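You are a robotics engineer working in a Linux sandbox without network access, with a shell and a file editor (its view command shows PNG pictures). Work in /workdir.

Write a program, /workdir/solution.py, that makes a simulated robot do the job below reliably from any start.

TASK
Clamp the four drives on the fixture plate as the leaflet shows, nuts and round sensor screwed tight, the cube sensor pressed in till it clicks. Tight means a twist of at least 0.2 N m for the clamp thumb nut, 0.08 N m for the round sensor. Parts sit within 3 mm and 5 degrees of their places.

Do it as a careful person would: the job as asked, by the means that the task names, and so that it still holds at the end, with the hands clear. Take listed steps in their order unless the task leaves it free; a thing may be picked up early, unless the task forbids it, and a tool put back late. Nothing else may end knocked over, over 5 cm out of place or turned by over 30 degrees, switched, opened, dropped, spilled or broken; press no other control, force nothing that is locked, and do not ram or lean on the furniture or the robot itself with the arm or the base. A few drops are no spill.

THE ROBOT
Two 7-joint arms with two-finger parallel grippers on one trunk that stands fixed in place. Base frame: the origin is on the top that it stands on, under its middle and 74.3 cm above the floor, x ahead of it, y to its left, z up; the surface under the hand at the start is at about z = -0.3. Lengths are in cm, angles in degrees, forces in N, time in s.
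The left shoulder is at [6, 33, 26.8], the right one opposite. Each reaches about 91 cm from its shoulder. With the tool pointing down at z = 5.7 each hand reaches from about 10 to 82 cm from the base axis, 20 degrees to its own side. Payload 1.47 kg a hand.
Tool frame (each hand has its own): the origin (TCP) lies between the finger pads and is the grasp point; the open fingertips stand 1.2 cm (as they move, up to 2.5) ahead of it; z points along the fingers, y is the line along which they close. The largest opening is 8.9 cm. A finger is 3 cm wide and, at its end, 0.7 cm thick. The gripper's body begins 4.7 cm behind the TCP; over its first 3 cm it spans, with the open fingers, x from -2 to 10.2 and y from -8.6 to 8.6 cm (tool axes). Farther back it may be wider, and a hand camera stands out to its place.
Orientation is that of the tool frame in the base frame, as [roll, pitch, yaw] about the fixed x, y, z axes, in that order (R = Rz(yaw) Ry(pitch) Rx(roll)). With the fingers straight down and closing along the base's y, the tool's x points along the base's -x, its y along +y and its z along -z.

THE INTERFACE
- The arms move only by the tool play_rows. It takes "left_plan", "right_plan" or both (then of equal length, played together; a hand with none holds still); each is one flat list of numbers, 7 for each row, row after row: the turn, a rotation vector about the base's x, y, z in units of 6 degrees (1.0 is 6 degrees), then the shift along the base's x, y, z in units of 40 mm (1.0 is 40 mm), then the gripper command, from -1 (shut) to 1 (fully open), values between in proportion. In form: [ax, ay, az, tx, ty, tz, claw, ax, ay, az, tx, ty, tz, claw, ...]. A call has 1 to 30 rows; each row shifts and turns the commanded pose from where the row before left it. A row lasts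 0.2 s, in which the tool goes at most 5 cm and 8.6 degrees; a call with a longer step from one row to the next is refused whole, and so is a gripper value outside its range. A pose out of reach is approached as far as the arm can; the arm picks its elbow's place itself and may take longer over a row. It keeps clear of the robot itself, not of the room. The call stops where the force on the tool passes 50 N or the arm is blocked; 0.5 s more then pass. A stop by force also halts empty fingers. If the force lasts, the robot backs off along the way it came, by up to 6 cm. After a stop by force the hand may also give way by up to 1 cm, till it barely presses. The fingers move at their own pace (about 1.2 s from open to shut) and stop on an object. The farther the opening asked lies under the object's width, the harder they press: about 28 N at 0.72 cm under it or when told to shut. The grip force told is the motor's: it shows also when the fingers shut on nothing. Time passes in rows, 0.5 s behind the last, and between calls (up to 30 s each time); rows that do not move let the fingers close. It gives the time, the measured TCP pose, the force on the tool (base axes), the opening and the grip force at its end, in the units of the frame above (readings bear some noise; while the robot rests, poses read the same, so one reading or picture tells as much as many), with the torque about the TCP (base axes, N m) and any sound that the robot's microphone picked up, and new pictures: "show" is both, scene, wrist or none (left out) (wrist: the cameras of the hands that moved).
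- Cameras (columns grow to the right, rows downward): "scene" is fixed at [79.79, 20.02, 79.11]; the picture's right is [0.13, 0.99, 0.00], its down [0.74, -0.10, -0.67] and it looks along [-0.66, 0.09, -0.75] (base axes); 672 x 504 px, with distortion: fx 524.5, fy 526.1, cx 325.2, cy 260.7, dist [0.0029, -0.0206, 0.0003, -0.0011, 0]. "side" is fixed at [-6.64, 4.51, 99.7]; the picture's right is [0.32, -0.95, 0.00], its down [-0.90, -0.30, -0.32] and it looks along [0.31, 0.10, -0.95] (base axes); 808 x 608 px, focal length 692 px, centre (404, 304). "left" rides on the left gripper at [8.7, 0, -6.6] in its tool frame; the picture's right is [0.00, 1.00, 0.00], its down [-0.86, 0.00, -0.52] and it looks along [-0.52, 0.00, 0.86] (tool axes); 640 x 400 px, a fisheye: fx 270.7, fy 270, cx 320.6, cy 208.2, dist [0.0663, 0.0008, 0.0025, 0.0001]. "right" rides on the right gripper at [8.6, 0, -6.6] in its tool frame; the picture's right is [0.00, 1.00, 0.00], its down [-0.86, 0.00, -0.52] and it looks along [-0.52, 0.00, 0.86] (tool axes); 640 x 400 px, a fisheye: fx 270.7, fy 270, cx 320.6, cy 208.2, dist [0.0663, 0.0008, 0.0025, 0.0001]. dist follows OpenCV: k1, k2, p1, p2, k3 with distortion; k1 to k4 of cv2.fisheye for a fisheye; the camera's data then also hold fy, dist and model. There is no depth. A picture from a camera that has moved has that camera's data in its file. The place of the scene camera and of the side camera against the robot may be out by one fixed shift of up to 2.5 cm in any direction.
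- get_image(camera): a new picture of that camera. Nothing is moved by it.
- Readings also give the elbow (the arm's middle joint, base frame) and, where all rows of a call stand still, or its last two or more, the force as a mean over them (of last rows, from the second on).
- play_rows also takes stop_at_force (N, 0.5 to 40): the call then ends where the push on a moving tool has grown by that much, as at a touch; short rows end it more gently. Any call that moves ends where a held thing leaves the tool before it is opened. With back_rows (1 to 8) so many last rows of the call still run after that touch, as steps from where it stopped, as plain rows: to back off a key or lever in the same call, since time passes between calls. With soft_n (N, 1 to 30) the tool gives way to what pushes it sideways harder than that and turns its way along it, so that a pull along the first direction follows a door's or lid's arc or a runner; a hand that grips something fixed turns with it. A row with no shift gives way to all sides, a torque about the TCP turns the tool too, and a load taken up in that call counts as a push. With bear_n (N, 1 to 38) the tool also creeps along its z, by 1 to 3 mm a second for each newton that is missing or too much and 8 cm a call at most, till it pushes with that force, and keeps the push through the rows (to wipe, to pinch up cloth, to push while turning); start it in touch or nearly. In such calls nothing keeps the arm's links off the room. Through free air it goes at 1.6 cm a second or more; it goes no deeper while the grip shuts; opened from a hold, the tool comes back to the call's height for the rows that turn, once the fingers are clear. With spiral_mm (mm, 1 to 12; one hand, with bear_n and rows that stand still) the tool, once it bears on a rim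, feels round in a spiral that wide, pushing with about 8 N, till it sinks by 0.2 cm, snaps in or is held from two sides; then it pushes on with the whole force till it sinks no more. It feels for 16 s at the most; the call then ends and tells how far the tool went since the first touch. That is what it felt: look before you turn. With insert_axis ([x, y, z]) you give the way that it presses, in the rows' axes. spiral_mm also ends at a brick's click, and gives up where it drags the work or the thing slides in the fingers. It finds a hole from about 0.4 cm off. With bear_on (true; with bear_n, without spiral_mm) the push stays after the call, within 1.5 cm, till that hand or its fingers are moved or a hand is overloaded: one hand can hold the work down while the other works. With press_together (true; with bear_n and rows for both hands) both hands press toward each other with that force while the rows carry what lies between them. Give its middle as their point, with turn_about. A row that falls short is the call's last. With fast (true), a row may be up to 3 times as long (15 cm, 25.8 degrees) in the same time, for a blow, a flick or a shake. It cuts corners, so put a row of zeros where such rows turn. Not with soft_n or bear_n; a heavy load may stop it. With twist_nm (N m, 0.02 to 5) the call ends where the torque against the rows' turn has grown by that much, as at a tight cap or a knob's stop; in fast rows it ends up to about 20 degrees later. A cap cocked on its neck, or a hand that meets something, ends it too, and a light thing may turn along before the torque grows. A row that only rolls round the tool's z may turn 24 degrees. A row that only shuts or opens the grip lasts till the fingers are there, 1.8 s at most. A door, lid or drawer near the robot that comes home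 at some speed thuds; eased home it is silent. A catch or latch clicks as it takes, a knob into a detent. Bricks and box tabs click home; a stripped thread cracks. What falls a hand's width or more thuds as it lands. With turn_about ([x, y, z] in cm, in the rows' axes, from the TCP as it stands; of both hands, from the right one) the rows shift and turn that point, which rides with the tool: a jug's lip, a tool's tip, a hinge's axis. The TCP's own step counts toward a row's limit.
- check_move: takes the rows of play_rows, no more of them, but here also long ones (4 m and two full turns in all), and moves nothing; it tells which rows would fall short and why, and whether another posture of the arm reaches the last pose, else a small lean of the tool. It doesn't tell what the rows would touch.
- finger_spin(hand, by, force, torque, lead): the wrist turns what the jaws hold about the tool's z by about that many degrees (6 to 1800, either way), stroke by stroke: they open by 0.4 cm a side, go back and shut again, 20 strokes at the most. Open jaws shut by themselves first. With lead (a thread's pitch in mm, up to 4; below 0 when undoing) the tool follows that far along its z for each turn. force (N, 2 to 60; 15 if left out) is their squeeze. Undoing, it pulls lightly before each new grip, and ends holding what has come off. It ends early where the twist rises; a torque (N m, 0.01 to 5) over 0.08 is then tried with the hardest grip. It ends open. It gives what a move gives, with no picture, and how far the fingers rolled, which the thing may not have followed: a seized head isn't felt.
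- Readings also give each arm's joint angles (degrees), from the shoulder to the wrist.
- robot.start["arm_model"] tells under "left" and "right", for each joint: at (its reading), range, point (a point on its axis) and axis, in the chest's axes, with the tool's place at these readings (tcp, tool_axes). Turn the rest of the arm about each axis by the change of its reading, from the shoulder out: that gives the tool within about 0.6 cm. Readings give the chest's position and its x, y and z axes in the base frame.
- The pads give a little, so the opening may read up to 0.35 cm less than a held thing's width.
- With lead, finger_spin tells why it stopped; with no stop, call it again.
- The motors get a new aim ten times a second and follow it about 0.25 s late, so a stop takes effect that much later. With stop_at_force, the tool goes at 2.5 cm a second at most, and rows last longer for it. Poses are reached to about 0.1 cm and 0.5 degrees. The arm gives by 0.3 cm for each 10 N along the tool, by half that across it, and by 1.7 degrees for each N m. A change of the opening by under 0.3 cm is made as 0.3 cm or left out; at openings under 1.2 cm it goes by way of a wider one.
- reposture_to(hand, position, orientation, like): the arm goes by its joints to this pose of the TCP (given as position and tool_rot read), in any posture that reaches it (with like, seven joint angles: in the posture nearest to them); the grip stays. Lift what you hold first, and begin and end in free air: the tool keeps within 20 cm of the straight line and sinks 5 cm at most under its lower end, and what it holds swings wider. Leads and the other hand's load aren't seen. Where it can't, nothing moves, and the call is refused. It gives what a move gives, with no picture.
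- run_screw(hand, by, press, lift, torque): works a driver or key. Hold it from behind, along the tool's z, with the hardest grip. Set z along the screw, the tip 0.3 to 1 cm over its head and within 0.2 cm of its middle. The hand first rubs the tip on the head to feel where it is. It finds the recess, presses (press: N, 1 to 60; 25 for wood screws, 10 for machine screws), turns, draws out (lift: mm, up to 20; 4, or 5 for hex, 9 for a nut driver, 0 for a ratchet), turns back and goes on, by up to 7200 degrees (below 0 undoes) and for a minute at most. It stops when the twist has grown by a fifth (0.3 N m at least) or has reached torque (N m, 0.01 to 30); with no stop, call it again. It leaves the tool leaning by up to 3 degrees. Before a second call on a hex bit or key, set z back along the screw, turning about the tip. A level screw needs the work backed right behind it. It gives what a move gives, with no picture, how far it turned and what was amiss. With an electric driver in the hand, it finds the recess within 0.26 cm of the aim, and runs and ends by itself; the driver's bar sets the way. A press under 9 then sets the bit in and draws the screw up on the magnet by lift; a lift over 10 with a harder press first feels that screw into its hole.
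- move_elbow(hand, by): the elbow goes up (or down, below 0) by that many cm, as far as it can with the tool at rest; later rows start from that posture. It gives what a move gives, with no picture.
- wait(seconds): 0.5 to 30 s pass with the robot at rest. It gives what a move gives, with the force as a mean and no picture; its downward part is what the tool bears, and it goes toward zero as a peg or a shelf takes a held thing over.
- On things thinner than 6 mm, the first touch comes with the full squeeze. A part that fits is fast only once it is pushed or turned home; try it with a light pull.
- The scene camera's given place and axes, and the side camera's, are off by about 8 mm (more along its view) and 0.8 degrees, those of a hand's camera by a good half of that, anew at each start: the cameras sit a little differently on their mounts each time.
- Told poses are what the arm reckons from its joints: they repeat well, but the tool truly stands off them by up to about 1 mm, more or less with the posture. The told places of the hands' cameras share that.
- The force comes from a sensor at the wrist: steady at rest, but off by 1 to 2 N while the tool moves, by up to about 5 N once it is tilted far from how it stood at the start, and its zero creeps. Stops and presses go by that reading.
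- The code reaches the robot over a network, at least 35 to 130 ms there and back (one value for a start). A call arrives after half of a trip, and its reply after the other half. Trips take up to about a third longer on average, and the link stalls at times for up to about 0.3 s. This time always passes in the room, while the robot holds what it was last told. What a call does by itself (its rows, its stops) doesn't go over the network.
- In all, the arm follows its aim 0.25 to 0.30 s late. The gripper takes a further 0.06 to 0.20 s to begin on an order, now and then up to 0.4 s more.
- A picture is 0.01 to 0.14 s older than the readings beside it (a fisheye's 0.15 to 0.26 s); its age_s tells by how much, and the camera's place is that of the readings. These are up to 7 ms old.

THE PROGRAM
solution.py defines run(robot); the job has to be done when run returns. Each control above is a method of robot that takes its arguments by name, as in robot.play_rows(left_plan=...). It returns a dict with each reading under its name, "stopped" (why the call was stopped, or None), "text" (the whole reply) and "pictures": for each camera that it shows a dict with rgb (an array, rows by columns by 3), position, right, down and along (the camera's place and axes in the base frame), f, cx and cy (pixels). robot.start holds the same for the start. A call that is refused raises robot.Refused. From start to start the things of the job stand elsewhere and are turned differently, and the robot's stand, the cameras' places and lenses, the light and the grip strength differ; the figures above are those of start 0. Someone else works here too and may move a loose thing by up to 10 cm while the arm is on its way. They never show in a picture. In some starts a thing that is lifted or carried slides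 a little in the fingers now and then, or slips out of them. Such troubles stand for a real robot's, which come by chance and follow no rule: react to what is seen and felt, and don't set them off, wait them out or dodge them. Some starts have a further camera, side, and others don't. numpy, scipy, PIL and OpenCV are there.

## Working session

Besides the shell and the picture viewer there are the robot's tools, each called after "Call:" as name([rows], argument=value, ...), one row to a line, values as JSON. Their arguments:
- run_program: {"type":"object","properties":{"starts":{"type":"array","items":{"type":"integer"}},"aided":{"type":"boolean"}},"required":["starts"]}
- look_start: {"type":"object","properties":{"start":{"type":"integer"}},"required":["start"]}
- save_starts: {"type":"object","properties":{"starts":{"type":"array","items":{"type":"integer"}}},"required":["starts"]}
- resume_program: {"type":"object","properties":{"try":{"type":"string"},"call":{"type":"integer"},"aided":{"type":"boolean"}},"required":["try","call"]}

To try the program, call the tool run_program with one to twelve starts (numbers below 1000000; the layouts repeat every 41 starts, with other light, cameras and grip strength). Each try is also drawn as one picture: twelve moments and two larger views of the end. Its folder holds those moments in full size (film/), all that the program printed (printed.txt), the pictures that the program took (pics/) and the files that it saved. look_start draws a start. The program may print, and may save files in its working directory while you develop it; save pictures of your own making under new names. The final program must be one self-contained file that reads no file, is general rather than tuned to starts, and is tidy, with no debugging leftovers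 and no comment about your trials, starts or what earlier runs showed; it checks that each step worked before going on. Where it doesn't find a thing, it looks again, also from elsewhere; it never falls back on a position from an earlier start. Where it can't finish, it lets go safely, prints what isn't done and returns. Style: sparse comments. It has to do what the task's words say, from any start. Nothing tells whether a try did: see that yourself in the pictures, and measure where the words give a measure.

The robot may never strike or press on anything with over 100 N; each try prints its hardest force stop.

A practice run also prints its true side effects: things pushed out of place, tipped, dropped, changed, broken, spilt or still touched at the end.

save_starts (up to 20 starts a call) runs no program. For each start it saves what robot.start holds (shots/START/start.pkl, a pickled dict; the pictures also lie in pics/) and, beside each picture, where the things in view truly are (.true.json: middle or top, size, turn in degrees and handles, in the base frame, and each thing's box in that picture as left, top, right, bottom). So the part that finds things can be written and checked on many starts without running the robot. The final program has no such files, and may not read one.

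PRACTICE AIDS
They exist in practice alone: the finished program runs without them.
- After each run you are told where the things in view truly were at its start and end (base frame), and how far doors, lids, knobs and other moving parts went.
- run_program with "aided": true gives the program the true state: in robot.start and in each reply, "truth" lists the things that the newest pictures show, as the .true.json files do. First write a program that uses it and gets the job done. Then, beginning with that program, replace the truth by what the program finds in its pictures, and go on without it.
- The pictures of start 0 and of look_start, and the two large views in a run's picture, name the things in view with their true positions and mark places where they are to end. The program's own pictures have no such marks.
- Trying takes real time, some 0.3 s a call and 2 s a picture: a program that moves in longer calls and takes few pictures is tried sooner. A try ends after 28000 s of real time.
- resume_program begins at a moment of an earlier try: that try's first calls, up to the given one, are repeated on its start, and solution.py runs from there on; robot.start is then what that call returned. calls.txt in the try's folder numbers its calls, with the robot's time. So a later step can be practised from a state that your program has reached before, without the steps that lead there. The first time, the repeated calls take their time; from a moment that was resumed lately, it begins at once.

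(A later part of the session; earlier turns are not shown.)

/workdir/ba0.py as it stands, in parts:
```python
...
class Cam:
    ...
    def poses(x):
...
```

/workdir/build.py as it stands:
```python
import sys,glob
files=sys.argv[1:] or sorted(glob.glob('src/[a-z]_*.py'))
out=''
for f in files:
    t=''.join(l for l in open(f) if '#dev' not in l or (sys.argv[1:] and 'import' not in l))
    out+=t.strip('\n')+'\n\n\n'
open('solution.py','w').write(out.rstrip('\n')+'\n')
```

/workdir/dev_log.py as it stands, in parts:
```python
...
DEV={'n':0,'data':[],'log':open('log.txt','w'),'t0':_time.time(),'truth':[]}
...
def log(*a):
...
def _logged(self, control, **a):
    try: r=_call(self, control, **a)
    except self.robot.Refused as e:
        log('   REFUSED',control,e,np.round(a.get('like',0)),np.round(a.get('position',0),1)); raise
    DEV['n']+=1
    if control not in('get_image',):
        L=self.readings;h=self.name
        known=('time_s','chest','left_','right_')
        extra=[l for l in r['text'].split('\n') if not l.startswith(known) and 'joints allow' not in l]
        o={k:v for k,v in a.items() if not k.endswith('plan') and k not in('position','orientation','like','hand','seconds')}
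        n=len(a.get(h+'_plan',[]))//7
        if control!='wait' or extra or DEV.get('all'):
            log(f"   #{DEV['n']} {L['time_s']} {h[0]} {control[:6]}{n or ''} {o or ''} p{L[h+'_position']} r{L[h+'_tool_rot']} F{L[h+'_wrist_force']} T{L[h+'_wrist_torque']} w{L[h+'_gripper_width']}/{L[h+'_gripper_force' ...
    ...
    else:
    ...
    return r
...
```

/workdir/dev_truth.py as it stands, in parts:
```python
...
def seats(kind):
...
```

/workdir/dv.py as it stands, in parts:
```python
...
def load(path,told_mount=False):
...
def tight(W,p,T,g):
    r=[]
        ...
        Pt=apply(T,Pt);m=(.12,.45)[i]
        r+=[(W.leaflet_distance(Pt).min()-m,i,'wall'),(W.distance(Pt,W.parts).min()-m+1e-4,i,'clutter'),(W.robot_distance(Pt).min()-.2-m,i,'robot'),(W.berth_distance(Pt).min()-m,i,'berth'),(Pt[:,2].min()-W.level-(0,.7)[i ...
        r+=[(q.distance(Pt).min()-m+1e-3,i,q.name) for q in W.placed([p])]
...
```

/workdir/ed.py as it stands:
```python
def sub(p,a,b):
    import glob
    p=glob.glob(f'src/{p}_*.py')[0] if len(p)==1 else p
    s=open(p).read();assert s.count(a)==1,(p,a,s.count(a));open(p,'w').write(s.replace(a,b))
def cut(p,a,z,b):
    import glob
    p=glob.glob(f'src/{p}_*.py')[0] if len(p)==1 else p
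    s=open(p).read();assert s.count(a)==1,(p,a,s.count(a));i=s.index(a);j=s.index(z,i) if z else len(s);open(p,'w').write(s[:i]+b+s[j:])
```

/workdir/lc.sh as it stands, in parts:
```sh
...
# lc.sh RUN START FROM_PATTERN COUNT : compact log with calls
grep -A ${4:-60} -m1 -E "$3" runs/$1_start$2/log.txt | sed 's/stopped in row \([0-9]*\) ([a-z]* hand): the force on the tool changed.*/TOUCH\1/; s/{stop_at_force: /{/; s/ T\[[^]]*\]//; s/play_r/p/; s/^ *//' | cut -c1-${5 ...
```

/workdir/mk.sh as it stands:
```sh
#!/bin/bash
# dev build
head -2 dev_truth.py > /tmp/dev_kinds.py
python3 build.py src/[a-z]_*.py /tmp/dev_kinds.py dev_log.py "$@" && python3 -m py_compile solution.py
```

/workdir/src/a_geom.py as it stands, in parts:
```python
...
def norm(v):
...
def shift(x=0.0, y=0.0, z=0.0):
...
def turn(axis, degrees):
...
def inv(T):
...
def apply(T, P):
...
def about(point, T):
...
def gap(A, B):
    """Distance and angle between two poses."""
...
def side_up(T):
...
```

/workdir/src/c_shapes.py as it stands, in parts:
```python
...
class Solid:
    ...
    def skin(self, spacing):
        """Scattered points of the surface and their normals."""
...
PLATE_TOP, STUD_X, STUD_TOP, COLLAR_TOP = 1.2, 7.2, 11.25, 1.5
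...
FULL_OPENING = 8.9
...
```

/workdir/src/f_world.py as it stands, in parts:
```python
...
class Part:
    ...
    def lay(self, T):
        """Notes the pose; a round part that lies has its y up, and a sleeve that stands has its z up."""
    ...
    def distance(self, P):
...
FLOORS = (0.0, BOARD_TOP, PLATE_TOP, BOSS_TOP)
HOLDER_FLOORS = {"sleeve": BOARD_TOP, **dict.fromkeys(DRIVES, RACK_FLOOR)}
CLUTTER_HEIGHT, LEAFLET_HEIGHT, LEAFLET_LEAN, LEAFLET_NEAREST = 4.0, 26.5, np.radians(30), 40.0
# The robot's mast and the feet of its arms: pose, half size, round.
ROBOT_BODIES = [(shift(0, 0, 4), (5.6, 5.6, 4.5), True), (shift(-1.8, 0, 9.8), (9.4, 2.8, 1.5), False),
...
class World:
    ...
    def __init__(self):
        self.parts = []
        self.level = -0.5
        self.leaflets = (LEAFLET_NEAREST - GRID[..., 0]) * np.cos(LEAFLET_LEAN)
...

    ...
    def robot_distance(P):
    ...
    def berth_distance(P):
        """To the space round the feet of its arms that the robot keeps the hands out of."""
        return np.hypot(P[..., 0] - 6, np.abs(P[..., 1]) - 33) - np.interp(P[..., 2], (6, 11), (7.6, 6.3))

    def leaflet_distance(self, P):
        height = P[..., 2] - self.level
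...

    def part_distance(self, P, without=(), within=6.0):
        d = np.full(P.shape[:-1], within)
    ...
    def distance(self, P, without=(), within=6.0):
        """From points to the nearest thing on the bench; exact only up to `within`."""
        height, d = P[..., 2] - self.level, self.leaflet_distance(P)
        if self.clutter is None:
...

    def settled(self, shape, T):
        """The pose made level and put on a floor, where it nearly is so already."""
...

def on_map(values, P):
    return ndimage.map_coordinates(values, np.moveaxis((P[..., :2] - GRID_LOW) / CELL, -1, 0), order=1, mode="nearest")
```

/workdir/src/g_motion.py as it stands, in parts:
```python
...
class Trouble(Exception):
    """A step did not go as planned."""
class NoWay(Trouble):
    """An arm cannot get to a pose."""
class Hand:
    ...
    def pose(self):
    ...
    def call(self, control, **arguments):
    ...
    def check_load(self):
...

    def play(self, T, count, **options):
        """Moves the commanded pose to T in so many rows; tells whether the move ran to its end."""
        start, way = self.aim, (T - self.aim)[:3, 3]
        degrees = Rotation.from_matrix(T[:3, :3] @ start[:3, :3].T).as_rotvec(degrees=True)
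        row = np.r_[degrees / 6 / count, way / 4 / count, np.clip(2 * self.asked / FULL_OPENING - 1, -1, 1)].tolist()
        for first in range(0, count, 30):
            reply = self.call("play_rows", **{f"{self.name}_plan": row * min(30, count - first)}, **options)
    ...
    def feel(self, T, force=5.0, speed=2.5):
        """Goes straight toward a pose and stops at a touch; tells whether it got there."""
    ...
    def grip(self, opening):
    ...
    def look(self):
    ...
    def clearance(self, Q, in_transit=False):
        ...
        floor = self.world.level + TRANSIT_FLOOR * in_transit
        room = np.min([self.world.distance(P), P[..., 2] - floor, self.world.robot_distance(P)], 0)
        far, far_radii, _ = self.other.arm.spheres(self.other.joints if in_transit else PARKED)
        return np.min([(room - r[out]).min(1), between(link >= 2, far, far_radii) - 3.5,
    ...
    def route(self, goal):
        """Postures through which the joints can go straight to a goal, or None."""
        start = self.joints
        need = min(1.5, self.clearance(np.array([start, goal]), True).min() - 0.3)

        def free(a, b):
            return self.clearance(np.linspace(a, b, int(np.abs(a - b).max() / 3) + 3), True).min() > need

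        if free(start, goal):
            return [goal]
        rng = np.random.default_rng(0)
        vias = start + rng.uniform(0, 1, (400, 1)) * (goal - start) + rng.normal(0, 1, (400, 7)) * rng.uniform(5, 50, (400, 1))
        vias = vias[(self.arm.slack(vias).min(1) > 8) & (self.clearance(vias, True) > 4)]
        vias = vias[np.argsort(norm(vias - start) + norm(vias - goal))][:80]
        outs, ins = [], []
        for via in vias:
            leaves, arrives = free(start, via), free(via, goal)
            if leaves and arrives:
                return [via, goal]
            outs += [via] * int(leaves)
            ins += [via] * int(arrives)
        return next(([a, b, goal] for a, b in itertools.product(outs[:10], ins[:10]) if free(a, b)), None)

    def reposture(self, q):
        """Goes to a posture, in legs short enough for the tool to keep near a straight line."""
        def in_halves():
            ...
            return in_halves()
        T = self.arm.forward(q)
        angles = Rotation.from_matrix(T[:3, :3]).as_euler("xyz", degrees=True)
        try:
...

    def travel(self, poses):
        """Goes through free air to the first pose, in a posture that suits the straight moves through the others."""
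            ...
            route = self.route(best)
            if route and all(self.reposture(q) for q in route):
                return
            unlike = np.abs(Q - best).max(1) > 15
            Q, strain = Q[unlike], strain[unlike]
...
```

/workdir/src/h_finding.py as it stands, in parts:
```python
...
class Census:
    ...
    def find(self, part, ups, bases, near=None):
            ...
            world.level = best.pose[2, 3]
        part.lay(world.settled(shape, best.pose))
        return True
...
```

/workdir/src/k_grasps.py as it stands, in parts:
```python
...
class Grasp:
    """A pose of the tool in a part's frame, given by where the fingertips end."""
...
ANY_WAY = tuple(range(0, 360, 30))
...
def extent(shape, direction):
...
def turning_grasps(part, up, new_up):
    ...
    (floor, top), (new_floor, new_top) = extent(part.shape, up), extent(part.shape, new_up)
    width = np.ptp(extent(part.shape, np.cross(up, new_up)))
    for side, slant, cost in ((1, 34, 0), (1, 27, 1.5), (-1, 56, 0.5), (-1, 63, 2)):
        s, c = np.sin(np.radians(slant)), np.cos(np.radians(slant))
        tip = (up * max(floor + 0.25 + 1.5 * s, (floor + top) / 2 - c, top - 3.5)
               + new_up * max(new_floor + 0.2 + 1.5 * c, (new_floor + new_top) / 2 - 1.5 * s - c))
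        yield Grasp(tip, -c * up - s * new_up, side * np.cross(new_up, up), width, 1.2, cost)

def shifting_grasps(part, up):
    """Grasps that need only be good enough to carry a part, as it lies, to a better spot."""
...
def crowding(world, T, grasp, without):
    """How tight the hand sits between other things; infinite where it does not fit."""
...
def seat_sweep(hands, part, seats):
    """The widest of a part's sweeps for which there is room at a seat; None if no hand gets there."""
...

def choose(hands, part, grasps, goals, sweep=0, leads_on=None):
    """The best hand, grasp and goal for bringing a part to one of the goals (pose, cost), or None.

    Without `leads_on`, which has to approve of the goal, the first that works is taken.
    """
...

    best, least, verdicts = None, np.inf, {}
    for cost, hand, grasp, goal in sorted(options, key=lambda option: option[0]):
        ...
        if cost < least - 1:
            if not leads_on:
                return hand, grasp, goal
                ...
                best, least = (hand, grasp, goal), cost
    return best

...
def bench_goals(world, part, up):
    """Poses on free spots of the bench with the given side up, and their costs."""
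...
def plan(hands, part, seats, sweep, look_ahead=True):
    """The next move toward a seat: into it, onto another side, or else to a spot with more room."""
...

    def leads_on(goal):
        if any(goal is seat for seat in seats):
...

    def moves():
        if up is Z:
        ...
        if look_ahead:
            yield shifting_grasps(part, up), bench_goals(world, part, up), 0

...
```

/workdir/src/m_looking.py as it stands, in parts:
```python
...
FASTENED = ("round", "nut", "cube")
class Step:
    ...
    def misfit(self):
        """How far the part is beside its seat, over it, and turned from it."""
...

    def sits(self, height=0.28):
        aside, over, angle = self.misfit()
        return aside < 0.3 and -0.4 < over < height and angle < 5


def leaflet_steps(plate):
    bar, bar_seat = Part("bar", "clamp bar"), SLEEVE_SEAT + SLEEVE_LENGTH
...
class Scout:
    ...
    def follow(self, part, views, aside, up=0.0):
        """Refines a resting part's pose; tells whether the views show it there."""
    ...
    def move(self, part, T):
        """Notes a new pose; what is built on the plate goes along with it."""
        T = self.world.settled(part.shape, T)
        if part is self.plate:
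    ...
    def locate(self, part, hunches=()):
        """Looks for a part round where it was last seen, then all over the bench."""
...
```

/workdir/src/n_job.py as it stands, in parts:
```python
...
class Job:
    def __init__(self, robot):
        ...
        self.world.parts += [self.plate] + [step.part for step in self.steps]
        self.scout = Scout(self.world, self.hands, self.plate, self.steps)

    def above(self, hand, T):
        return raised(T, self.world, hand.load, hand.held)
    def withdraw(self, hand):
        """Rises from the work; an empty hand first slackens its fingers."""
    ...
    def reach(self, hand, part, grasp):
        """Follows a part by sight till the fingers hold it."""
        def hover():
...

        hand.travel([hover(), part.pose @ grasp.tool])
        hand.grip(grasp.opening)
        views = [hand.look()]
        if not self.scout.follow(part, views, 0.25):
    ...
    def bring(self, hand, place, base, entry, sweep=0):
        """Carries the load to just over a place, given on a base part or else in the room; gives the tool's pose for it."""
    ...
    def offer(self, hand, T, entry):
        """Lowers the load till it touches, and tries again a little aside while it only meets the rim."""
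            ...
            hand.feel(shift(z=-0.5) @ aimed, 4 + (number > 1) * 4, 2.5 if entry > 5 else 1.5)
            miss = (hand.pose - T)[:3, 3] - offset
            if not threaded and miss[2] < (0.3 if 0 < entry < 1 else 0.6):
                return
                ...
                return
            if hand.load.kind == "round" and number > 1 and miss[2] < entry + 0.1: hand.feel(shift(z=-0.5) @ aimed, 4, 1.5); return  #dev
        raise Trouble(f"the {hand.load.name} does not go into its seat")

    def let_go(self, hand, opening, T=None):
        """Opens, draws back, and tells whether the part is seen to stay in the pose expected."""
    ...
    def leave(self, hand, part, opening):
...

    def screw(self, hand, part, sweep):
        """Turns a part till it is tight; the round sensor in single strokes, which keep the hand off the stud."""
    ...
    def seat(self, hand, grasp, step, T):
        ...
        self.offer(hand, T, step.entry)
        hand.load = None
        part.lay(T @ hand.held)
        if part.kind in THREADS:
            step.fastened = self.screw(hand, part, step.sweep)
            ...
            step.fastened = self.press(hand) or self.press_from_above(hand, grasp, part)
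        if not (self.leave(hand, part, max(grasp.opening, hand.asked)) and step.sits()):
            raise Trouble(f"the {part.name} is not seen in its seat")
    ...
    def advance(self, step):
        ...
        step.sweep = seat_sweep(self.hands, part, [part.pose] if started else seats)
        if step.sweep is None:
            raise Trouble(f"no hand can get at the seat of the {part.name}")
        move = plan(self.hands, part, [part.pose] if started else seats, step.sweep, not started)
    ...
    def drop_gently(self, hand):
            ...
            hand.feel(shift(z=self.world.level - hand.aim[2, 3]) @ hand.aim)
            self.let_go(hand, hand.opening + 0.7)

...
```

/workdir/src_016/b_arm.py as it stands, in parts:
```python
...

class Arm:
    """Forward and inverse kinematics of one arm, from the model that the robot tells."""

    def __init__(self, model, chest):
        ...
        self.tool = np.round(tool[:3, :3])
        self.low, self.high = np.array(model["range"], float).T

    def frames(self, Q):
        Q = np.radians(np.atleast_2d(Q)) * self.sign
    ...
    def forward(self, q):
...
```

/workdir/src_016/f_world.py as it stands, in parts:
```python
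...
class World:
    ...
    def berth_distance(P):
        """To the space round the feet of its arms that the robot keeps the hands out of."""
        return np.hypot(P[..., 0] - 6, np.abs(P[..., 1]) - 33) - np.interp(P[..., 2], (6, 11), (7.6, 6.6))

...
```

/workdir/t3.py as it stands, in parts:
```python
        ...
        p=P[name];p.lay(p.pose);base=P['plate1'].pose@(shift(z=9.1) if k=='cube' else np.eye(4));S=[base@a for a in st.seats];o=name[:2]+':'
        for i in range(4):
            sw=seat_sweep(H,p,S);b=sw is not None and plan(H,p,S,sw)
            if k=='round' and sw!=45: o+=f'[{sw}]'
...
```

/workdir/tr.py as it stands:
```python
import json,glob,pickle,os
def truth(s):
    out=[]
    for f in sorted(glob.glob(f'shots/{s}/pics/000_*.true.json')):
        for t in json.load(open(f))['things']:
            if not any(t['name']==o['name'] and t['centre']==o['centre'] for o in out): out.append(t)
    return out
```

```bash
cd /workdir && grep -A60 "STEP clamp bar" runs/022_start2/log.txt | grep -A26 -m1 "fit.*fixture" | sed 's/stopped in row \([0-9]*\) ([a-z]* hand): the force on the tool changed.*/TOUCH\1/; s/{stop_at_force: /{/; s/play_r/p/; s/^ *//' | cut -c1-170; grep -h CHECK runs/*/log.txt | cut -c1-420 | head -5
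```

```text
fit v71 fixture plate 1 0.2 e0.55 p0.98 s0.54 n67 moved [-0.22 -0.16 -0.  ] off[-0.1  -0.08 -0.07] yaw-0.9 tilt0.0/0
load v71 close e0.81 n221 wide e0.82  by [ 0.03 -0.01 -0.03] 0.5 off[ 0.01 -0.04 -0.07] yaw0.1 tilt0.4/0
#366 721.7 l p4 {5.0} p[29.34,25.78,13.66] r[-179.9,-0.4,90.1] F[-0.5,-0.7,-0.9] T[0.12,-0.07,0.02] w3.0/27.4  
load v72 close e0.83 n232 wide e0.83  by [-0.    0.02 -0.02] 0.1 off[ 0.02 -0.05 -0.05] yaw0.1 tilt0.2/0
fit v72 fixture plate 2 0.12 e0.47 p0.99 s0.47 n171 moved [-0.03 -0.11 -0.  ] off[-0.14 -0.19 -0.07] yaw-1.2 tilt0.0/0
offer [29.26 25.63 10.65]
#369 724.0 l p1 {8} p[29.31,25.62,13.66] r[-179.8,-0.5,89.7] F[-0.2,-0.5,-1.1] T[0.09,-0.03,0.01] w3.0/27.8  
#370 725.7 l p12 {4} p[29.35,25.6,12.84] r[-179.9,-0.4,89.7] F[-0.3,-0.6,0.0] T[0.03,-0.05,0.03] w3.0/27.9  TOUCH5
#371 727.0 l p3 {10} p[29.22,25.64,13.37] r[-179.8,-0.5,89.7] F[-0.4,-0.7,-1.7] T[0.12,-0.05,0.01] w3.0/27.9  
#372 727.9 l p1 {8} p[29.22,25.64,13.35] r[-179.8,-0.5,89.7] F[-0.3,-0.7,-1.7] T[0.13,-0.03,0.01] w3.0/28.0  
#373 729.4 l p11 {4} p[29.22,25.6,12.83] r[-179.9,-0.5,89.7] F[-0.5,-0.6,-1.1] T[0.11,-0.07,0.02] w3.0/27.3  TOUCH4
#374 730.7 l p3 {10} p[29.15,25.65,13.43] r[-179.9,-0.5,89.7] F[-0.1,-0.6,-1.6] T[0.1,-0.01,0.01] w3.0/28.0  
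#375 731.6 l p1 {8} p[29.2,25.82,13.35] r[-179.8,-0.5,89.7] F[-0.5,-0.5,-1.5] T[0.1,-0.06,0.01] w3.0/27.8  
#376 734.1 l p11 {8} p[29.3,25.81,11.46] r[-180.0,0.0,89.7] F[-0.4,-0.4,-0.8] T[0.02,-0.05,0.03] w3.0/27.8  TOUCH10
#377 735.2 l p2 {10} p[29.23,25.81,12.03] r[-180.0,-0.3,89.7] F[-0.6,-1.4,-2.0] T[0.07,-0.04,0.02] w3.0/28.2  
#378 736.1 l p1 {8} p[29.17,25.75,11.96] r[180.0,-0.7,89.6] F[1.2,6.0,-2.5] T[0.27,-0.09,-0.06] w3.0/28.1  
#379 737.5 l p7 {8} p[29.19,25.74,11.61] r[-180.0,-1.1,89.8] F[0.1,1.9,-1.2] T[0.23,-0.03,0.0] w3.0/27.7  TOUCH4
#380 738.6 l p2 {10} p[29.1,25.73,12.03] r[-179.9,-0.8,89.8] F[0.2,5.6,-4.0] T[0.22,-0.1,-0.02] w3.0/27.9  
#381 739.4 l p1 {8} p[29.1,25.72,12.03] r[-179.9,-0.8,89.8] F[0.3,5.5,-4.0] T[0.24,-0.06,-0.02] w3.0/27.9  
#382 741.0 l p7 {8} p[29.15,25.7,11.63] r[180.0,-1.1,89.9] F[-0.6,2.3,-0.6] T[0.25,-0.02,0.03] w3.0/27.7  TOUCH4
#383 742.0 l p2 {10} p[29.05,25.68,12.05] r[-179.9,-1.1,89.9] F[-0.6,5.6,-3.4] T[0.18,-0.05,0.03] w3.0/28.1  
#384 742.9 l p1 {8} p[29.21,25.65,12.07] r[-179.7,-1.3,90.1] F[-2.6,6.1,-2.1] T[0.27,0.02,0.12] w3.0/27.6  
#385 744.4 l p7 {8} p[29.26,25.69,11.63] r[180.0,-1.0,90.1] F[-1.0,2.9,-0.6] T[0.3,-0.01,0.04] w3.0/27.7  TOUCH4
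#386 745.5 l p2 {10} p[29.3,25.64,12.0] r[-179.8,-1.0,90.1] F[-1.3,6.9,-3.2] T[0.23,-0.01,0.05] w3.0/28.0  
#387 746.4 l p1 {8} p[29.27,25.67,12.12] r[-179.8,-0.6,90.1] F[-2.8,-0.9,-2.3] T[0.02,0.04,0.13] w3.0/27.9  
#388 747.9 l p7 {8} p[29.32,25.67,11.49] r[-179.9,-0.8,90.2] F[-1.3,-0.5,-1.4] T[0.07,0.0,0.06] w3.0/28.2  TOUCH4
#389 749.2 l p3 {10} p[29.29,25.67,12.03] r[-179.8,-0.4,89.9] F[-3.1,1.1,-2.8] T[0.09,0.02,0.13] w3.0/27.7  
CHECK mast z2 yaw-135 ["right hand would fall short: row 3 (row 3: the arm would meet the robot's body; short by 3.5 cm and 0.0 degrees; no clear posture reaches the last pose from here)"]
CHECK mast z2 yaw-90 ["right hand would fall short: row 3 (row 3: the arm would meet the robot's body; short by 4.9 cm and 0.0 degrees; no clear posture reaches the last pose from here)"]
CHECK mast z2 yaw-45 ["right hand would fall short: row 3 (row 3: the arm would meet the robot's body; short by 3.5 cm and 0.0 degrees; no clear posture reaches the last pose from here)"]
CHECK mast z2 yaw0 ["right hand would fall short: row 3 (row 3: the arm would meet the robot's body; short by 8.4 cm and 0.0 degrees; no clear posture reaches the last pose from here)"]
CHECK mast z2 yaw45 ["right hand would fall short: row 3 (row 3: the arm would meet the robot's body; short by 3.5 cm and 0.0 degrees; no clear posture reaches the last pose from here)"]
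```

```bash
cd /workdir && grep -n "^class Fit" -A75 src/d_vision.py | cut -d- -f2- | head -110; grep -n "def leeway" -A8 src/d_vision.py
```

```text
171:class Fit:
    """A shape's pose refined on pictures. `spread` has the expected errors as columns of shift and turn."""

    def __init__(self, views, shape, T, spread, others=()):
        self.pose, self.edges, self.paint, self.evidence, self.total = T, 0.0, 0.0, 0.0, 0.0
        sizes = norm(spread[:3].T) + norm(spread[3:].T) * shape.half.max()
        used = np.zeros(len(sizes))
        for stage, (reach, blurs) in enumerate(((2.5 * sizes.max(), (2.5, 2, 1.5)), (0.1, (2, 1.4, 1, 1)), (0, (1, 0.7, 0.7)))):
            self.outlines = outlines = [o for o in (Outline(v, shape, self.pose, others, reach) for v in views) if o.count]
            if not outlines:
                return
            u = np.zeros(len(sizes))
            if stage == 0:
                tries = np.random.default_rng(0).normal(0, 1, (1200, len(u))) * np.linspace(0, 1.6, 1200)[:, None]
                tries *= sizes > 0.25 * sizes.max()
                votes = sum(o.votes(tries @ spread.T, 1.8) for o in outlines)
                u = tries[np.argmax(votes * (1 - 0.012 * (tries ** 2).sum(1)))]
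            for blur in np.repeat(blurs, 2):
                H, g = np.eye(len(u)), -used
                for o in outlines:
                    share = o.agreement(spread @ u, blur)
                    share = share / (share.sum(1, keepdims=True) + 0.15) * o.weights[:, None] / blur ** 2
                    J = o.rates @ spread
                    H, g = H + J.T @ (J * share.sum(1, keepdims=True)), g + J.T @ (share * o.offsets).sum(1)
                u = np.linalg.solve(H, g)
            used = used + u
            self.pose = about(apply(self.pose, shape.centre), twist(spread @ u)) @ self.pose
        self.evidence = sum(o.weights.sum() for o in outlines)
        self.edges = sum(o.weights @ o.agreement(spread @ u, 1.0).max(1) for o in outlines) / self.evidence
        right, area = painted(views, shape, self.pose, others)
        if area.any():
            self.paint = np.exp(np.average(np.log((right + 0.05 * area + 0.2) / (1.05 * area + 0.7)), weights=np.sqrt(area)))
        self.total = (self.edges - 0.3) * self.evidence + 0.5 * (right - 0.3 * area).sum()

    @property
    def score(self):
        return self.edges * self.paint


def painted(views, shape, T, others):
    """For each paint, how much of its surface is seen in the right colour, and how much is seen at all."""
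    colours = shape.skin_paints
    right, area = np.zeros((2, len(colours)))
    for view in views:
        eye = apply(inv(T), view.eye)
        lifted = shape.skin + 0.02 * shape.skin_normals
        facing = (unit(eye - shape.skin) * shape.skin_normals).sum(1)
        seen = (facing > 0.25) & np.isin(colours, list(view.masks))
        seen[seen] = view.sees(apply(T, lifted[seen]), others)
        seen[seen] = ~shape.hides(lifted[seen], eye)
        area[seen] += facing[seen] ** 2
        right[seen] += facing[seen] ** 2 * view.shows(colours[seen], view.project(apply(T, shape.skin[seen])))
    return np.array([(right[colours == colour].sum(), area[colours == colour].sum()) for colour in set(colours)]).T


def leeway(aside, up, tilt, yaw, axes=np.eye(3)):
    """A spread for Fit, from cm and degrees."""
    return np.kron(np.eye(2), axes) * np.r_[np.broadcast_to(aside, 2), up, np.radians(np.r_[np.broadcast_to(tilt, 2), yaw])]


# ---------------------------------------------------------------- calibrating the hand cameras

def balance_white(views):
    """Gains that give the bench its usual colour."""
    pixels = np.concatenate([cv2.blur(v.rgb, (5, 5))[v.open_area][::23] for v in views]).astype(float)
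    r, g, b = np.log(pixels + 8).T
    bench = (b - r > 0.1) & (b - r < 0.8) & (np.abs(b - g - 0.4 * (b - r)) < 0.1) & (pixels[:, 1] > 75)
    tint = b - r
    counts, bins = np.histogram(tint[bench], np.arange(0.1, 0.8, 0.01))
    counts = ndimage.gaussian_filter1d(counts.astype(float), 2.0)
    peaks = np.flatnonzero((counts == ndimage.maximum_filter1d(counts, 9)) & (counts > 0.2 * counts.max()))
    return BENCH_COLOUR / np.median(pixels[bench & (np.abs(tint - bins[peaks[-1]]) < 0.05)], 0)


def match_views(views):
    """Spots seen in two views: both views' numbers and both sight lines."""
226:def leeway(aside, up, tilt, yaw, axes=np.eye(3)):
227-    """A spread for Fit, from cm and degrees."""
228-    return np.kron(np.eye(2), axes) * np.r_[np.broadcast_to(aside, 2), up, np.radians(np.r_[np.broadcast_to(tilt, 2), yaw])]
229-
230-
231-# ---------------------------------------------------------------- calibrating the hand cameras
232-
233-def balance_white(views):
234-    """Gains that give the bench its usual colour."""
```

```bash
cd /workdir && cp -r src src_022 && cat > /tmp/e1.py <<'EOF'
from ed import *
# 1 safety
sub('f','''CLUTTER_HEIGHT, LEAFLET_HEIGHT, LEAFLET_LEAN, LEAFLET_NEAREST = 4.0, 26.5, np.radians(30), 40.0
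''','''CLUTTER_HEIGHT, LEAFLET_DEPTH, LEAFLET_LEAN, LEAFLET_NEAREST = 4.0, 12.0, np.radians(30), 40.0
# How far from the line between the shoulders the arms may swing.
ROAM = 68.0
''')
cut('f','    def leaflet_distance','    def part_distance','''    def wall_distance(self, P):
        """To the leaning leaflets, to whatever rises behind them, and to the bounds of the arms' space."""
        feet = P - np.minimum((P[..., 2:] - self.level) * np.tan(LEAFLET_LEAN), LEAFLET_DEPTH) * X
        return np.minimum(on_map(self.leaflets, feet), ROAM - np.hypot(P[..., 0] - 6, np.maximum(np.abs(P[..., 1]) - 33, 0)))

''')
sub('f','self.level, self.leaflet_distance(P)','self.level, self.wall_distance(P)')
sub('dv.py','W.leaflet_distance','W.wall_distance')
sub('f','(6, 11), (7.6, 6.3))','(6, 11), (7.6, 6.6))')
sub('f','        self.parts = []\n','        self.parts, self.bumps = [], []\n')
cut('f','    def settled','def on_map','''    def settled(self, part, T):
        """The pose made level and put on its floor, where it nearly is so already."""
        shape, up, centre = part.shape, side_up(T), apply(T, part.shape.centre)
        level = about(centre, pose(R=Rotation.align_vectors([Z], [T[:3, :3] @ up])[0].as_matrix())) @ T
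        corners = apply(level, shape.corners)
        if norm(corners - apply(T, shape.corners)).max() > 0.2 or shape.is_round and not up[2]:
            return T
        on_bench = self.part_distance(np.array([[*centre[:2], self.level + 0.3]]), [part])[0] > 0
        drop = min(self.level + np.array(FLOORS[:1] if on_bench else FLOORS[1:]) - corners[:, 2].min(), key=abs)
        return shift(z=drop) @ level if abs(drop) < (0.4 if on_bench else 0.28) else level


''')
sub('h','world.settled(shape, best.pose)','world.settled(part, best.pose)')
sub('m','self.world.settled(part.shape, T)','self.world.settled(part, T)')
sub('g','''        room = np.min([self.world.distance(P), P[..., 2] - floor, self.world.robot_distance(P)], 0)
''','''        room = np.min([self.world.distance(P), P[..., 2] - floor, self.world.robot_distance(P),
                       *(norm(P - bump) - 12 for bump in self.world.bumps)], 0)
''')
cut('g','        T = self.arm.forward(q)\n        angles','    def travel','''        start = self.joints
        try:
            if "force" in (self.swing(q)["stopped"] or ""):
                if self.pose[2, 3] > self.world.level + 25:
                    self.world.bumps.append(self.pose[:3, 3])
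                self.swing(start)
                raise NoWay(f"the {self.name} arm met something on its way")
        except self.robot.Refused:
            return in_halves()
        return gap(self.arm.forward(q), self.pose)[0] < 0.4 and np.abs(self.joints - q).max() < 15

    def swing(self, q):
        T = self.arm.forward(q)
        angles = Rotation.from_matrix(T[:3, :3]).as_euler("xyz", degrees=True)
        reply = self.call("reposture_to", hand=self.name, position=T[:3, 3].tolist(), orientation=angles.tolist(), like=q.tolist())
        self.aim = T if gap(T, self.pose)[0] < 0.4 else self.pose
        self.check_load()
        return reply

''')
cut('g','        start, way = self.aim, (T','        for first in range','''        start, way, row = self.aim, (T - self.aim)[:3, 3], self.row(T, count)
''')
sub('g','''    def play(self, T''','''    def row(self, T, count=1):
        degrees = Rotation.from_matrix(T[:3, :3] @ self.aim[:3, :3].T).as_rotvec(degrees=True)
        claw = np.clip(2 * self.asked / FULL_OPENING - 1, -1, 1)
        return np.r_[degrees / 6 / count, (T - self.aim)[:3, 3] / 4 / count, claw].tolist()

    def can_reach(self, T):
        return "fall short" not in self.call("check_move", **{f"{self.name}_plan": self.row(T)})["text"]

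    def play(self, T''')
sub('g','''            if route and all(self.reposture(q) for q in route):
                return
''','''            if route and all(self.reposture(q) for q in route) and all(map(self.can_reach, poses[1:2])):
                return
''')
sub('b','''        self.low, self.high = np.array(model["range"], float).T
''','''        self.low, self.high = np.array(model["range"], float).T
        self.high[3] = min(self.high[3], MOST_ELBOW)
''')
sub('b','''

class Arm:''','''# Folded further, the forearm comes too near the shoulder.
MOST_ELBOW = 175.0


class Arm:''')
# 2
sub('k','''    width = np.ptp(extent(part.shape, np.cross(up, new_up)))
''','''    closing = np.cross(new_up, up)
    sides = extent(part.shape, closing)
''')
sub('k','''        tip = (up * max(floor''','''        tip = (closing * np.mean(sides) + up * max(floor''')
sub('k','side * np.cross(new_up, up), width, 1.2, cost)','side * closing, np.ptp(sides), 1.2, cost)')
# 3
sub('k','def choose(hands, part, grasps, goals, sweep=0, leads_on=None):','def choose(hands, part, grasps, goals, sweep=0, sequel=None):')
sub('k','Without `leads_on`, which has to approve of the goal, the first','Without `sequel`, which tells the cost of going on from a goal, the first')
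cut('k','            if not leads_on:','    return best','''            if not sequel:
                return hand, grasp, goal
            if id(goal) not in sequels:
                sequels[id(goal)] = sequel(goal)
            if cost + sequels[id(goal)] < least:
                best, least = (hand, grasp, goal), cost + sequels[id(goal)]
''')
sub('k','best, least, verdicts','best, least, sequels')
cut('k','    def leads_on(goal)','    def moves','''    def sequel(goal):
        if any(goal is seat for seat in seats):
            return 0
        with part.imagined(goal):
            move = plan(hands, part, seats, sweep, False)
        return 3 * crowding(world, goal @ move[1].tool, move[1], [part]) if move else np.inf

''')
cut('k','            yield shifting_grasps(part, up), bench',None,'''            elsewhere = [goal for goal in bench_goals(world, part, up) if np.any(np.array(gap(goal[0], part.pose)) > (3, 20))]
            yield shifting_grasps(part, up), elsewhere, 0

    return next(filter(None, (choose(hands, part, *move, look_ahead and sequel) for move in moves())), None)


def plan_tow(hands, plate, part, seats):
    """A short slide of the plate, by a stud, that gives the hand more room at a part's seats on it."""
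    world, here, stud = hands[0].world, plate.pose, np.array([STUD_X, 0, 6.0])

    def sweep_at(T):
        with plate.imagined(T):
            return seat_sweep(hands, part, [T @ seat for seat in seats[:3]]) or 0

    def room_at(T):
        P = apply(T, plate.shape.skin[::3])
        return min(world.distance(P, [plate]).min(), world.robot_distance(P).min(), on_map(world.bare, P).min(), 0.4)

    goals, sweep_now, room_now = [], sweep_at(here), room_at(here)
    for way, length in itertools.product(ANY_WAY, (1.5, 2.5, 3.8)):
        slide = length * turn(Z, way)[:3, 0]
        # Towed from aside its middle, the plate may swing round the stud.
        ends = [here @ pose(slide) @ about(stud, turn(Z, rate * slide[1])) for rate in (0, 4.7)]
        sweep = min(map(room_at, ends)) > room_now - 0.2 and min(map(sweep_at, ends))
        if sweep > sweep_now:
            goals.append((ends[0], length + abs(slide[1]) / 2 - sweep / 2))
    return choose(hands, plate, [Grasp(stud, -Z, turn(Z, way)[:3, 1], 0.8, 1.6, 0) for way in ANY_WAY], goals, 0, lambda goal: 0)
''')
sub('f','''    @property
    def centre''','''    @contextlib.contextmanager
    def imagined(self, T):
        here, self.pose = self.pose, T
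        yield
        self.pose = here

    @property
    def centre''')
# 5, 6, 8
sub('n','''            if hand.load.kind == "round" and number > 1 and miss[2] < entry + 0.1: hand.feel(shift(z=-0.5) @ aimed, 4, 1.5); return  #dev
''','')
sub('n','''            miss = (hand.pose - T)[:3, 3] - offset
''','''            # Once past the rim, it is only rubbing on its guide.
            for force in (9, 12, 15):
                if not threaded and 0.3 < (hand.pose - T)[2, 3] < entry - 0.6:
                    hand.feel(shift(z=-0.2) @ aimed, force, 1.5)
            miss = (hand.pose - T)[:3, 3] - offset
''')
cut('n','    def let_go','    def screw','''    def leave(self, hand, part, opening, on_plate=False):
        """Opens, draws back, and tells whether the part is seen to stay in the pose expected."""
        hand.grip(opening)
        hand.feel(shift(z=4) @ hand.aim, 8)
        view = hand.look()
        if on_plate:
            self.scout.follow(self.plate, [view], 0.15)
        stays = self.scout.follow(part, [view], 0.1, 0.2)
        self.withdraw(hand)
        return stays

    def set_down(self, hand, grasp, place):
        part = hand.load
        entry = 2.0 if part.kind in HOLDER_FLOORS and side_up(place) is Z else 0.0
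        self.offer(hand, self.bring(hand, place, None, entry), entry)
        if not self.leave(hand, hand.unload(place), grasp.opening):
            raise Trouble(f"the {part.name} did not stay as it was set down")

    def tow(self, hand, grasp, goal):
        """Slides the plate over the bench by a stud."""
        slide = (goal - self.plate.pose)[:3, 3]
        self.reach(hand, self.plate, grasp)
        try:
            hand.feel(pose(slide) @ hand.aim, 20, 1.5)
        finally:
            hand.load = None
            self.plate.lay(self.world.settled(self.plate, hand.aim @ hand.held))
            hand.grip(grasp.opening)
        self.withdraw(hand)
        stud = grasp.tool[:3, 3]
        self.scout.locate(self.plate, [self.plate.pose @ about(stud, turn(Z, angle)) for angle in range(-18, 19, 3)])

''')
sub('n','''        hand.load = None
        part.lay(T @ hand.held)
''','''        hand.unload(T @ hand.held)
''')
sub('n','max(grasp.opening, hand.asked))','max(grasp.opening, hand.asked), part.kind in FASTENED)')
sub('n','self.let_go(hand, hand.opening + 0.7)','self.leave(hand, hand.unload(hand.pose @ hand.held), hand.opening + 0.7)')
sub('g','''    def row(self''','''    def unload(self, T):
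        """Notes that the load now rests in a pose."""
        part, self.load = self.load, None
        part.lay(T)
        return part

    def row(self''')
sub('n','''        if step.sweep is None:
''','''        if part.kind == "round" and (step.sweep or 0) < 20 and not (started or self.towed):
            move = plan_tow(self.hands, self.plate, part, step.seats)
            if move:
                self.hands.sort(key=lambda hand: hand is not move[0])
                return self.tow(*move)
        if step.sweep is None:
''')
sub('n','''        try:
            hand.feel(pose(slide)''','''        self.towed = True
        try:
            hand.feel(pose(slide)''')
sub('n','''self.plate, self.steps)
''','''self.plate, self.steps)
        self.towed = False
''')
cut('m','    def sits','def leaflet_steps','''    def sits(self, height=0.28):
        aside, over, angle = self.misfit()
        return aside < 0.3 and -0.4 < over < (0.5 if self.part.kind == "cube" and self.fastened else height) and angle < 5


''')
EOF
PYTHONPATH=. python3 /tmp/e1.py && ./mk.sh && python3 - <<'EOF'
import sys;sys.path.insert(0,'/workdir')
from ed import *
sub('t3.py',"""        for i in range(4):
""","""        if k=='round' and (seat_sweep(H,p,S) or 0)<20:
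            m=plan_tow(H,P['plate1'],p,st.seats);o+=f'<{seat_sweep(H,p,S)} tow {m and (m[0].name,(inv(base)@m[2])[:2,3])}>'
            if m: P['plate1'].pose=m[2];S=[m[2]@a for a in st.seats]
        for i in range(4):
""")
EOF
export OMP_NUM_THREADS=1; (timeout 560 python3 t3.py 14 0 $(seq 1 13) $(seq 15 20) > /tmp/a.txt 2>&1 &  timeout 560 python3 t3.py $(seq 21 40) > /tmp/b.txt 2>&1; wait); cat /tmp/a.txt /tmp/b.txt
```

```text
14 ro:<None tow ('left', array([-2.5,  0. ]))>ll nu:l2l cu:r3rr 132
0  54
1 cu:llr 18
2 cu:l4ll 17
3 cu:lll 12
4 cu:rrr 10
5 nu:NONE(pick -0.12 0 wall/clutter; place 0.41 0 bar1) cu:NONE(pick -0.10 0 wall/clutter; place 0.26 0 bar1) 14
6 cu:NONE(pick -0.12 0 wall/clutter; place 0.26 0 bar1) 14
7 ro:l2ll 22
8 ro:lrl nu:r5r cu:llr 22
9 ba:l8r 14
10 ro:l2r2r nu:r2r 17
11 ro:l2rr 22
12 ro:l2rr 21
13 cu:llr 21
15 cu:l2ll 26
16 nu:r5l nu:NONE(pick -0.12 0 wall/clutter; place 0.41 0 bar1) cu:rl2r 19
17 ro:l4rr co:r2r nu:l5l 22
18  16
19 ro:rrr 15
20 nu:l5l nu:l4l 20
21 ro:l2rl 22
22 ro:ll2r nu:l5l 20
23 nu:r5l cu:lll 28
24 ro:l7l2l cu:llr 19
25 ro:l2ll 15
26 cu:llr 21
27 ro:lrr nu:l5r 20
28 ro:rrl 29
29 nu:l2l 15
30 ro:rrr ba:r5r nu:r5l 41
31  14
32 ro:l8r2r ba:l5r cu:l5ll 48
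33 ro:ll2r 21
34 ro:rl2l nu:r5r cu:l5lr 25
35 cu:lll 24
36 cu:l5ll 29
37  17
38 ba:r8l 28
39 ro:lll ba:l8l nu:l5r 27
40  11
```

```bash
cd /workdir && cat dev_truth.py; python3 -c "
import tr
for s in (5,6,16):
    print(s,[(t['name'][:12],t['centre']) for t in tr.truth(s) if any(k in t['name'] for k in('nut','cube','leaf','instr','sheet'))])
"
```

```text
TRUE_KINDS={'fixture plate':'plate','comb block':'comb','red test drive':'red','yellow test drive':'yellow','blue test drive':'blue','green test drive':'green',
 'spacer sleeve':'sleeve','clamp bar':'bar','clamp thumb nut':'nut','round sensor':'round','cube sensor':'cube','peg board':'board'}
def true_pose(t,cube_turn=0):
    k=TRUE_KINDS[t['name']];T=flat(*t['centre'],t['yaw'])
    if t['tilt']>45: T=T@(turn(X,t['tilt']) if k!='cube' else turn(Z,cube_turn)@turn(Y,t['tilt']))
    return T@pose(-SHAPES[k].centre-(k=='board')*.8*Z)
def true_world(things):
    W=World();n={}
    for t in things:
        k=TRUE_KINDS.get(t['name'])
        if k:
            n[k]=n.get(k,0)+1;p=Part(k,k+str(n[k]));p.pose=true_pose(t);W.parts.append(p)
            if k=='plate': W.level=t['foot_top_z'][0]
    P={p.name:p for p in W.parts}
    if 'board1' not in P:
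        b=P['board1']=Part('board','board1');b.pose=pose((P['sleeve1'].pose[:3,3]+P['sleeve2'].pose[:3,3])/2,P['sleeve1'].pose[:3,:3])@shift(0,-6.2,-.6);W.parts.append(b)
    r=Part('rack','rack1');r.pose=P['red1'].pose@shift(-1.3,0,-.6);W.parts.append(r)
    occ=np.zeros(GRID.shape[:2],bool);beh=GRID[...,0]>62
    for t in things:
        if 'leaflet' in t['name']: L=apply(inv(flat(*t['centre'][:2],0,t['yaw']+90)@shift(-t['size'][1]/2)),on_grid(0));beh|=(L[...,0]>-.3)&(abs(L[...,1])<22)
        elif t['name'] not in TRUE_KINDS and 'leaflet' not in t['name'] and 'drive' not in t['name']:
            L=(GRID-t['centre'][:2])@turn(Z,t['yaw'])[:2,:2];occ|=(np.abs(L)<np.array(t['size'][:2])/2+1).all(-1)
    L=apply(inv(P['board1'].pose),np.concatenate([GRID,GRID[...,:1]*0],-1));occ|=(L[...,0]>10)&(np.abs(L[...,1])<10)
    W.bench=GRID[...,1]<max(42,max(p.pose[1,3] for p in W.parts)+3);W.leaflets=ndimage.distance_transform_edt(~beh,(CELL*.866,CELL))-.2;W.bare=ndimage.distance_transform_edt(W.bench&~occ&~beh)*CELL
    W.clutter=ndimage.distance_transform_edt(~occ)*CELL
    return W
def seats(kind):
    if kind=='comb': return [flat(0,-POCKET_Y,PLATE_TOP,0),flat(0,POCKET_Y,PLATE_TOP,180)]
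    if kind in DRIVES: return [shift(SLOTS[DRIVES.index(kind)],0,PLATE_TOP+SLOT_FLOOR)]
    top=SLEEVE_SEAT+SLEEVE_LENGTH
    if kind=='sleeve': return [shift(x,0,SLEEVE_SEAT) for x in(-STUD_X,STUD_X)]
    if kind=='bar': return [shift(z=top)]
    if kind=='nut': return [shift(x,0,top+BAR_THICKNESS) for x in(-STUD_X,STUD_X)]
    if kind=='cube': return [shift(z=top+BAR_THICKNESS)]
    return [shift(*BOSS,BOSS_TOP)]
def ways(kind): return {'bar':(0,180),'cube':(0,90,180,270),'nut':ANY_WAY,'round':range(0,360,15),'sleeve':ANY_WAY}.get(kind,(0,))
def spots(W,part):
    P=np.array([(x,y,W.level+.3) for x in np.arange(18,48,1.5) for y in np.arange(-20,70,1.5)])
    d=np.minimum(np.minimum(W.distance(P,[part],10),W.robot_distance(P)-6),9);c=(9-d)*.6+norm(P-part.centre)/20;out=[]
    for i in np.argsort(c):
        if d[i]>3 and all(norm(P[i]-q)>5 for q,_ in out): out.append((P[i],c[i]))
    return out[:6]
5 [('clamp thumb ', [43.1, -12.9, 0.5]), ('clamp thumb ', [16.4, 5.7, 0.5]), ('cube sensor', [32.6, -9.5, 0.4])]
6 [('clamp thumb ', [22.8, 31.3, 0.8]), ('clamp thumb ', [22.7, 23.6, 0.8]), ('cube sensor', [35.1, 21.9, 0.7])]
16 [('clamp thumb ', [12.8, 0.5, 0.1]), ('clamp thumb ', [43.4, -15.2, 0.1]), ('cube sensor', [15.0, 12.8, -0.1]), ('drive fixtur', [59.0, 16.3, 12.4])]
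```

```bash
cd /workdir && python3 - <<'EOF'
from ed import *
sub('n','''        hand.travel([hover(), part.pose @ grasp.tool])
        hand.grip(grasp.opening)
''','''        hand.grip(grasp.opening)
        hand.travel([hover(), part.pose @ grasp.tool])
''')
sub('dev_log.py',"        if control!='wait' or extra or DEV.get('all'):","        if control=='check_move':\n            if 'fall short' in r['text'] or DEV['n']<60: log('   CHECK',extra)\n        elif control!='wait' or extra or DEV.get('all'):")
EOF
./mk.sh
```

```text
(no output)
```

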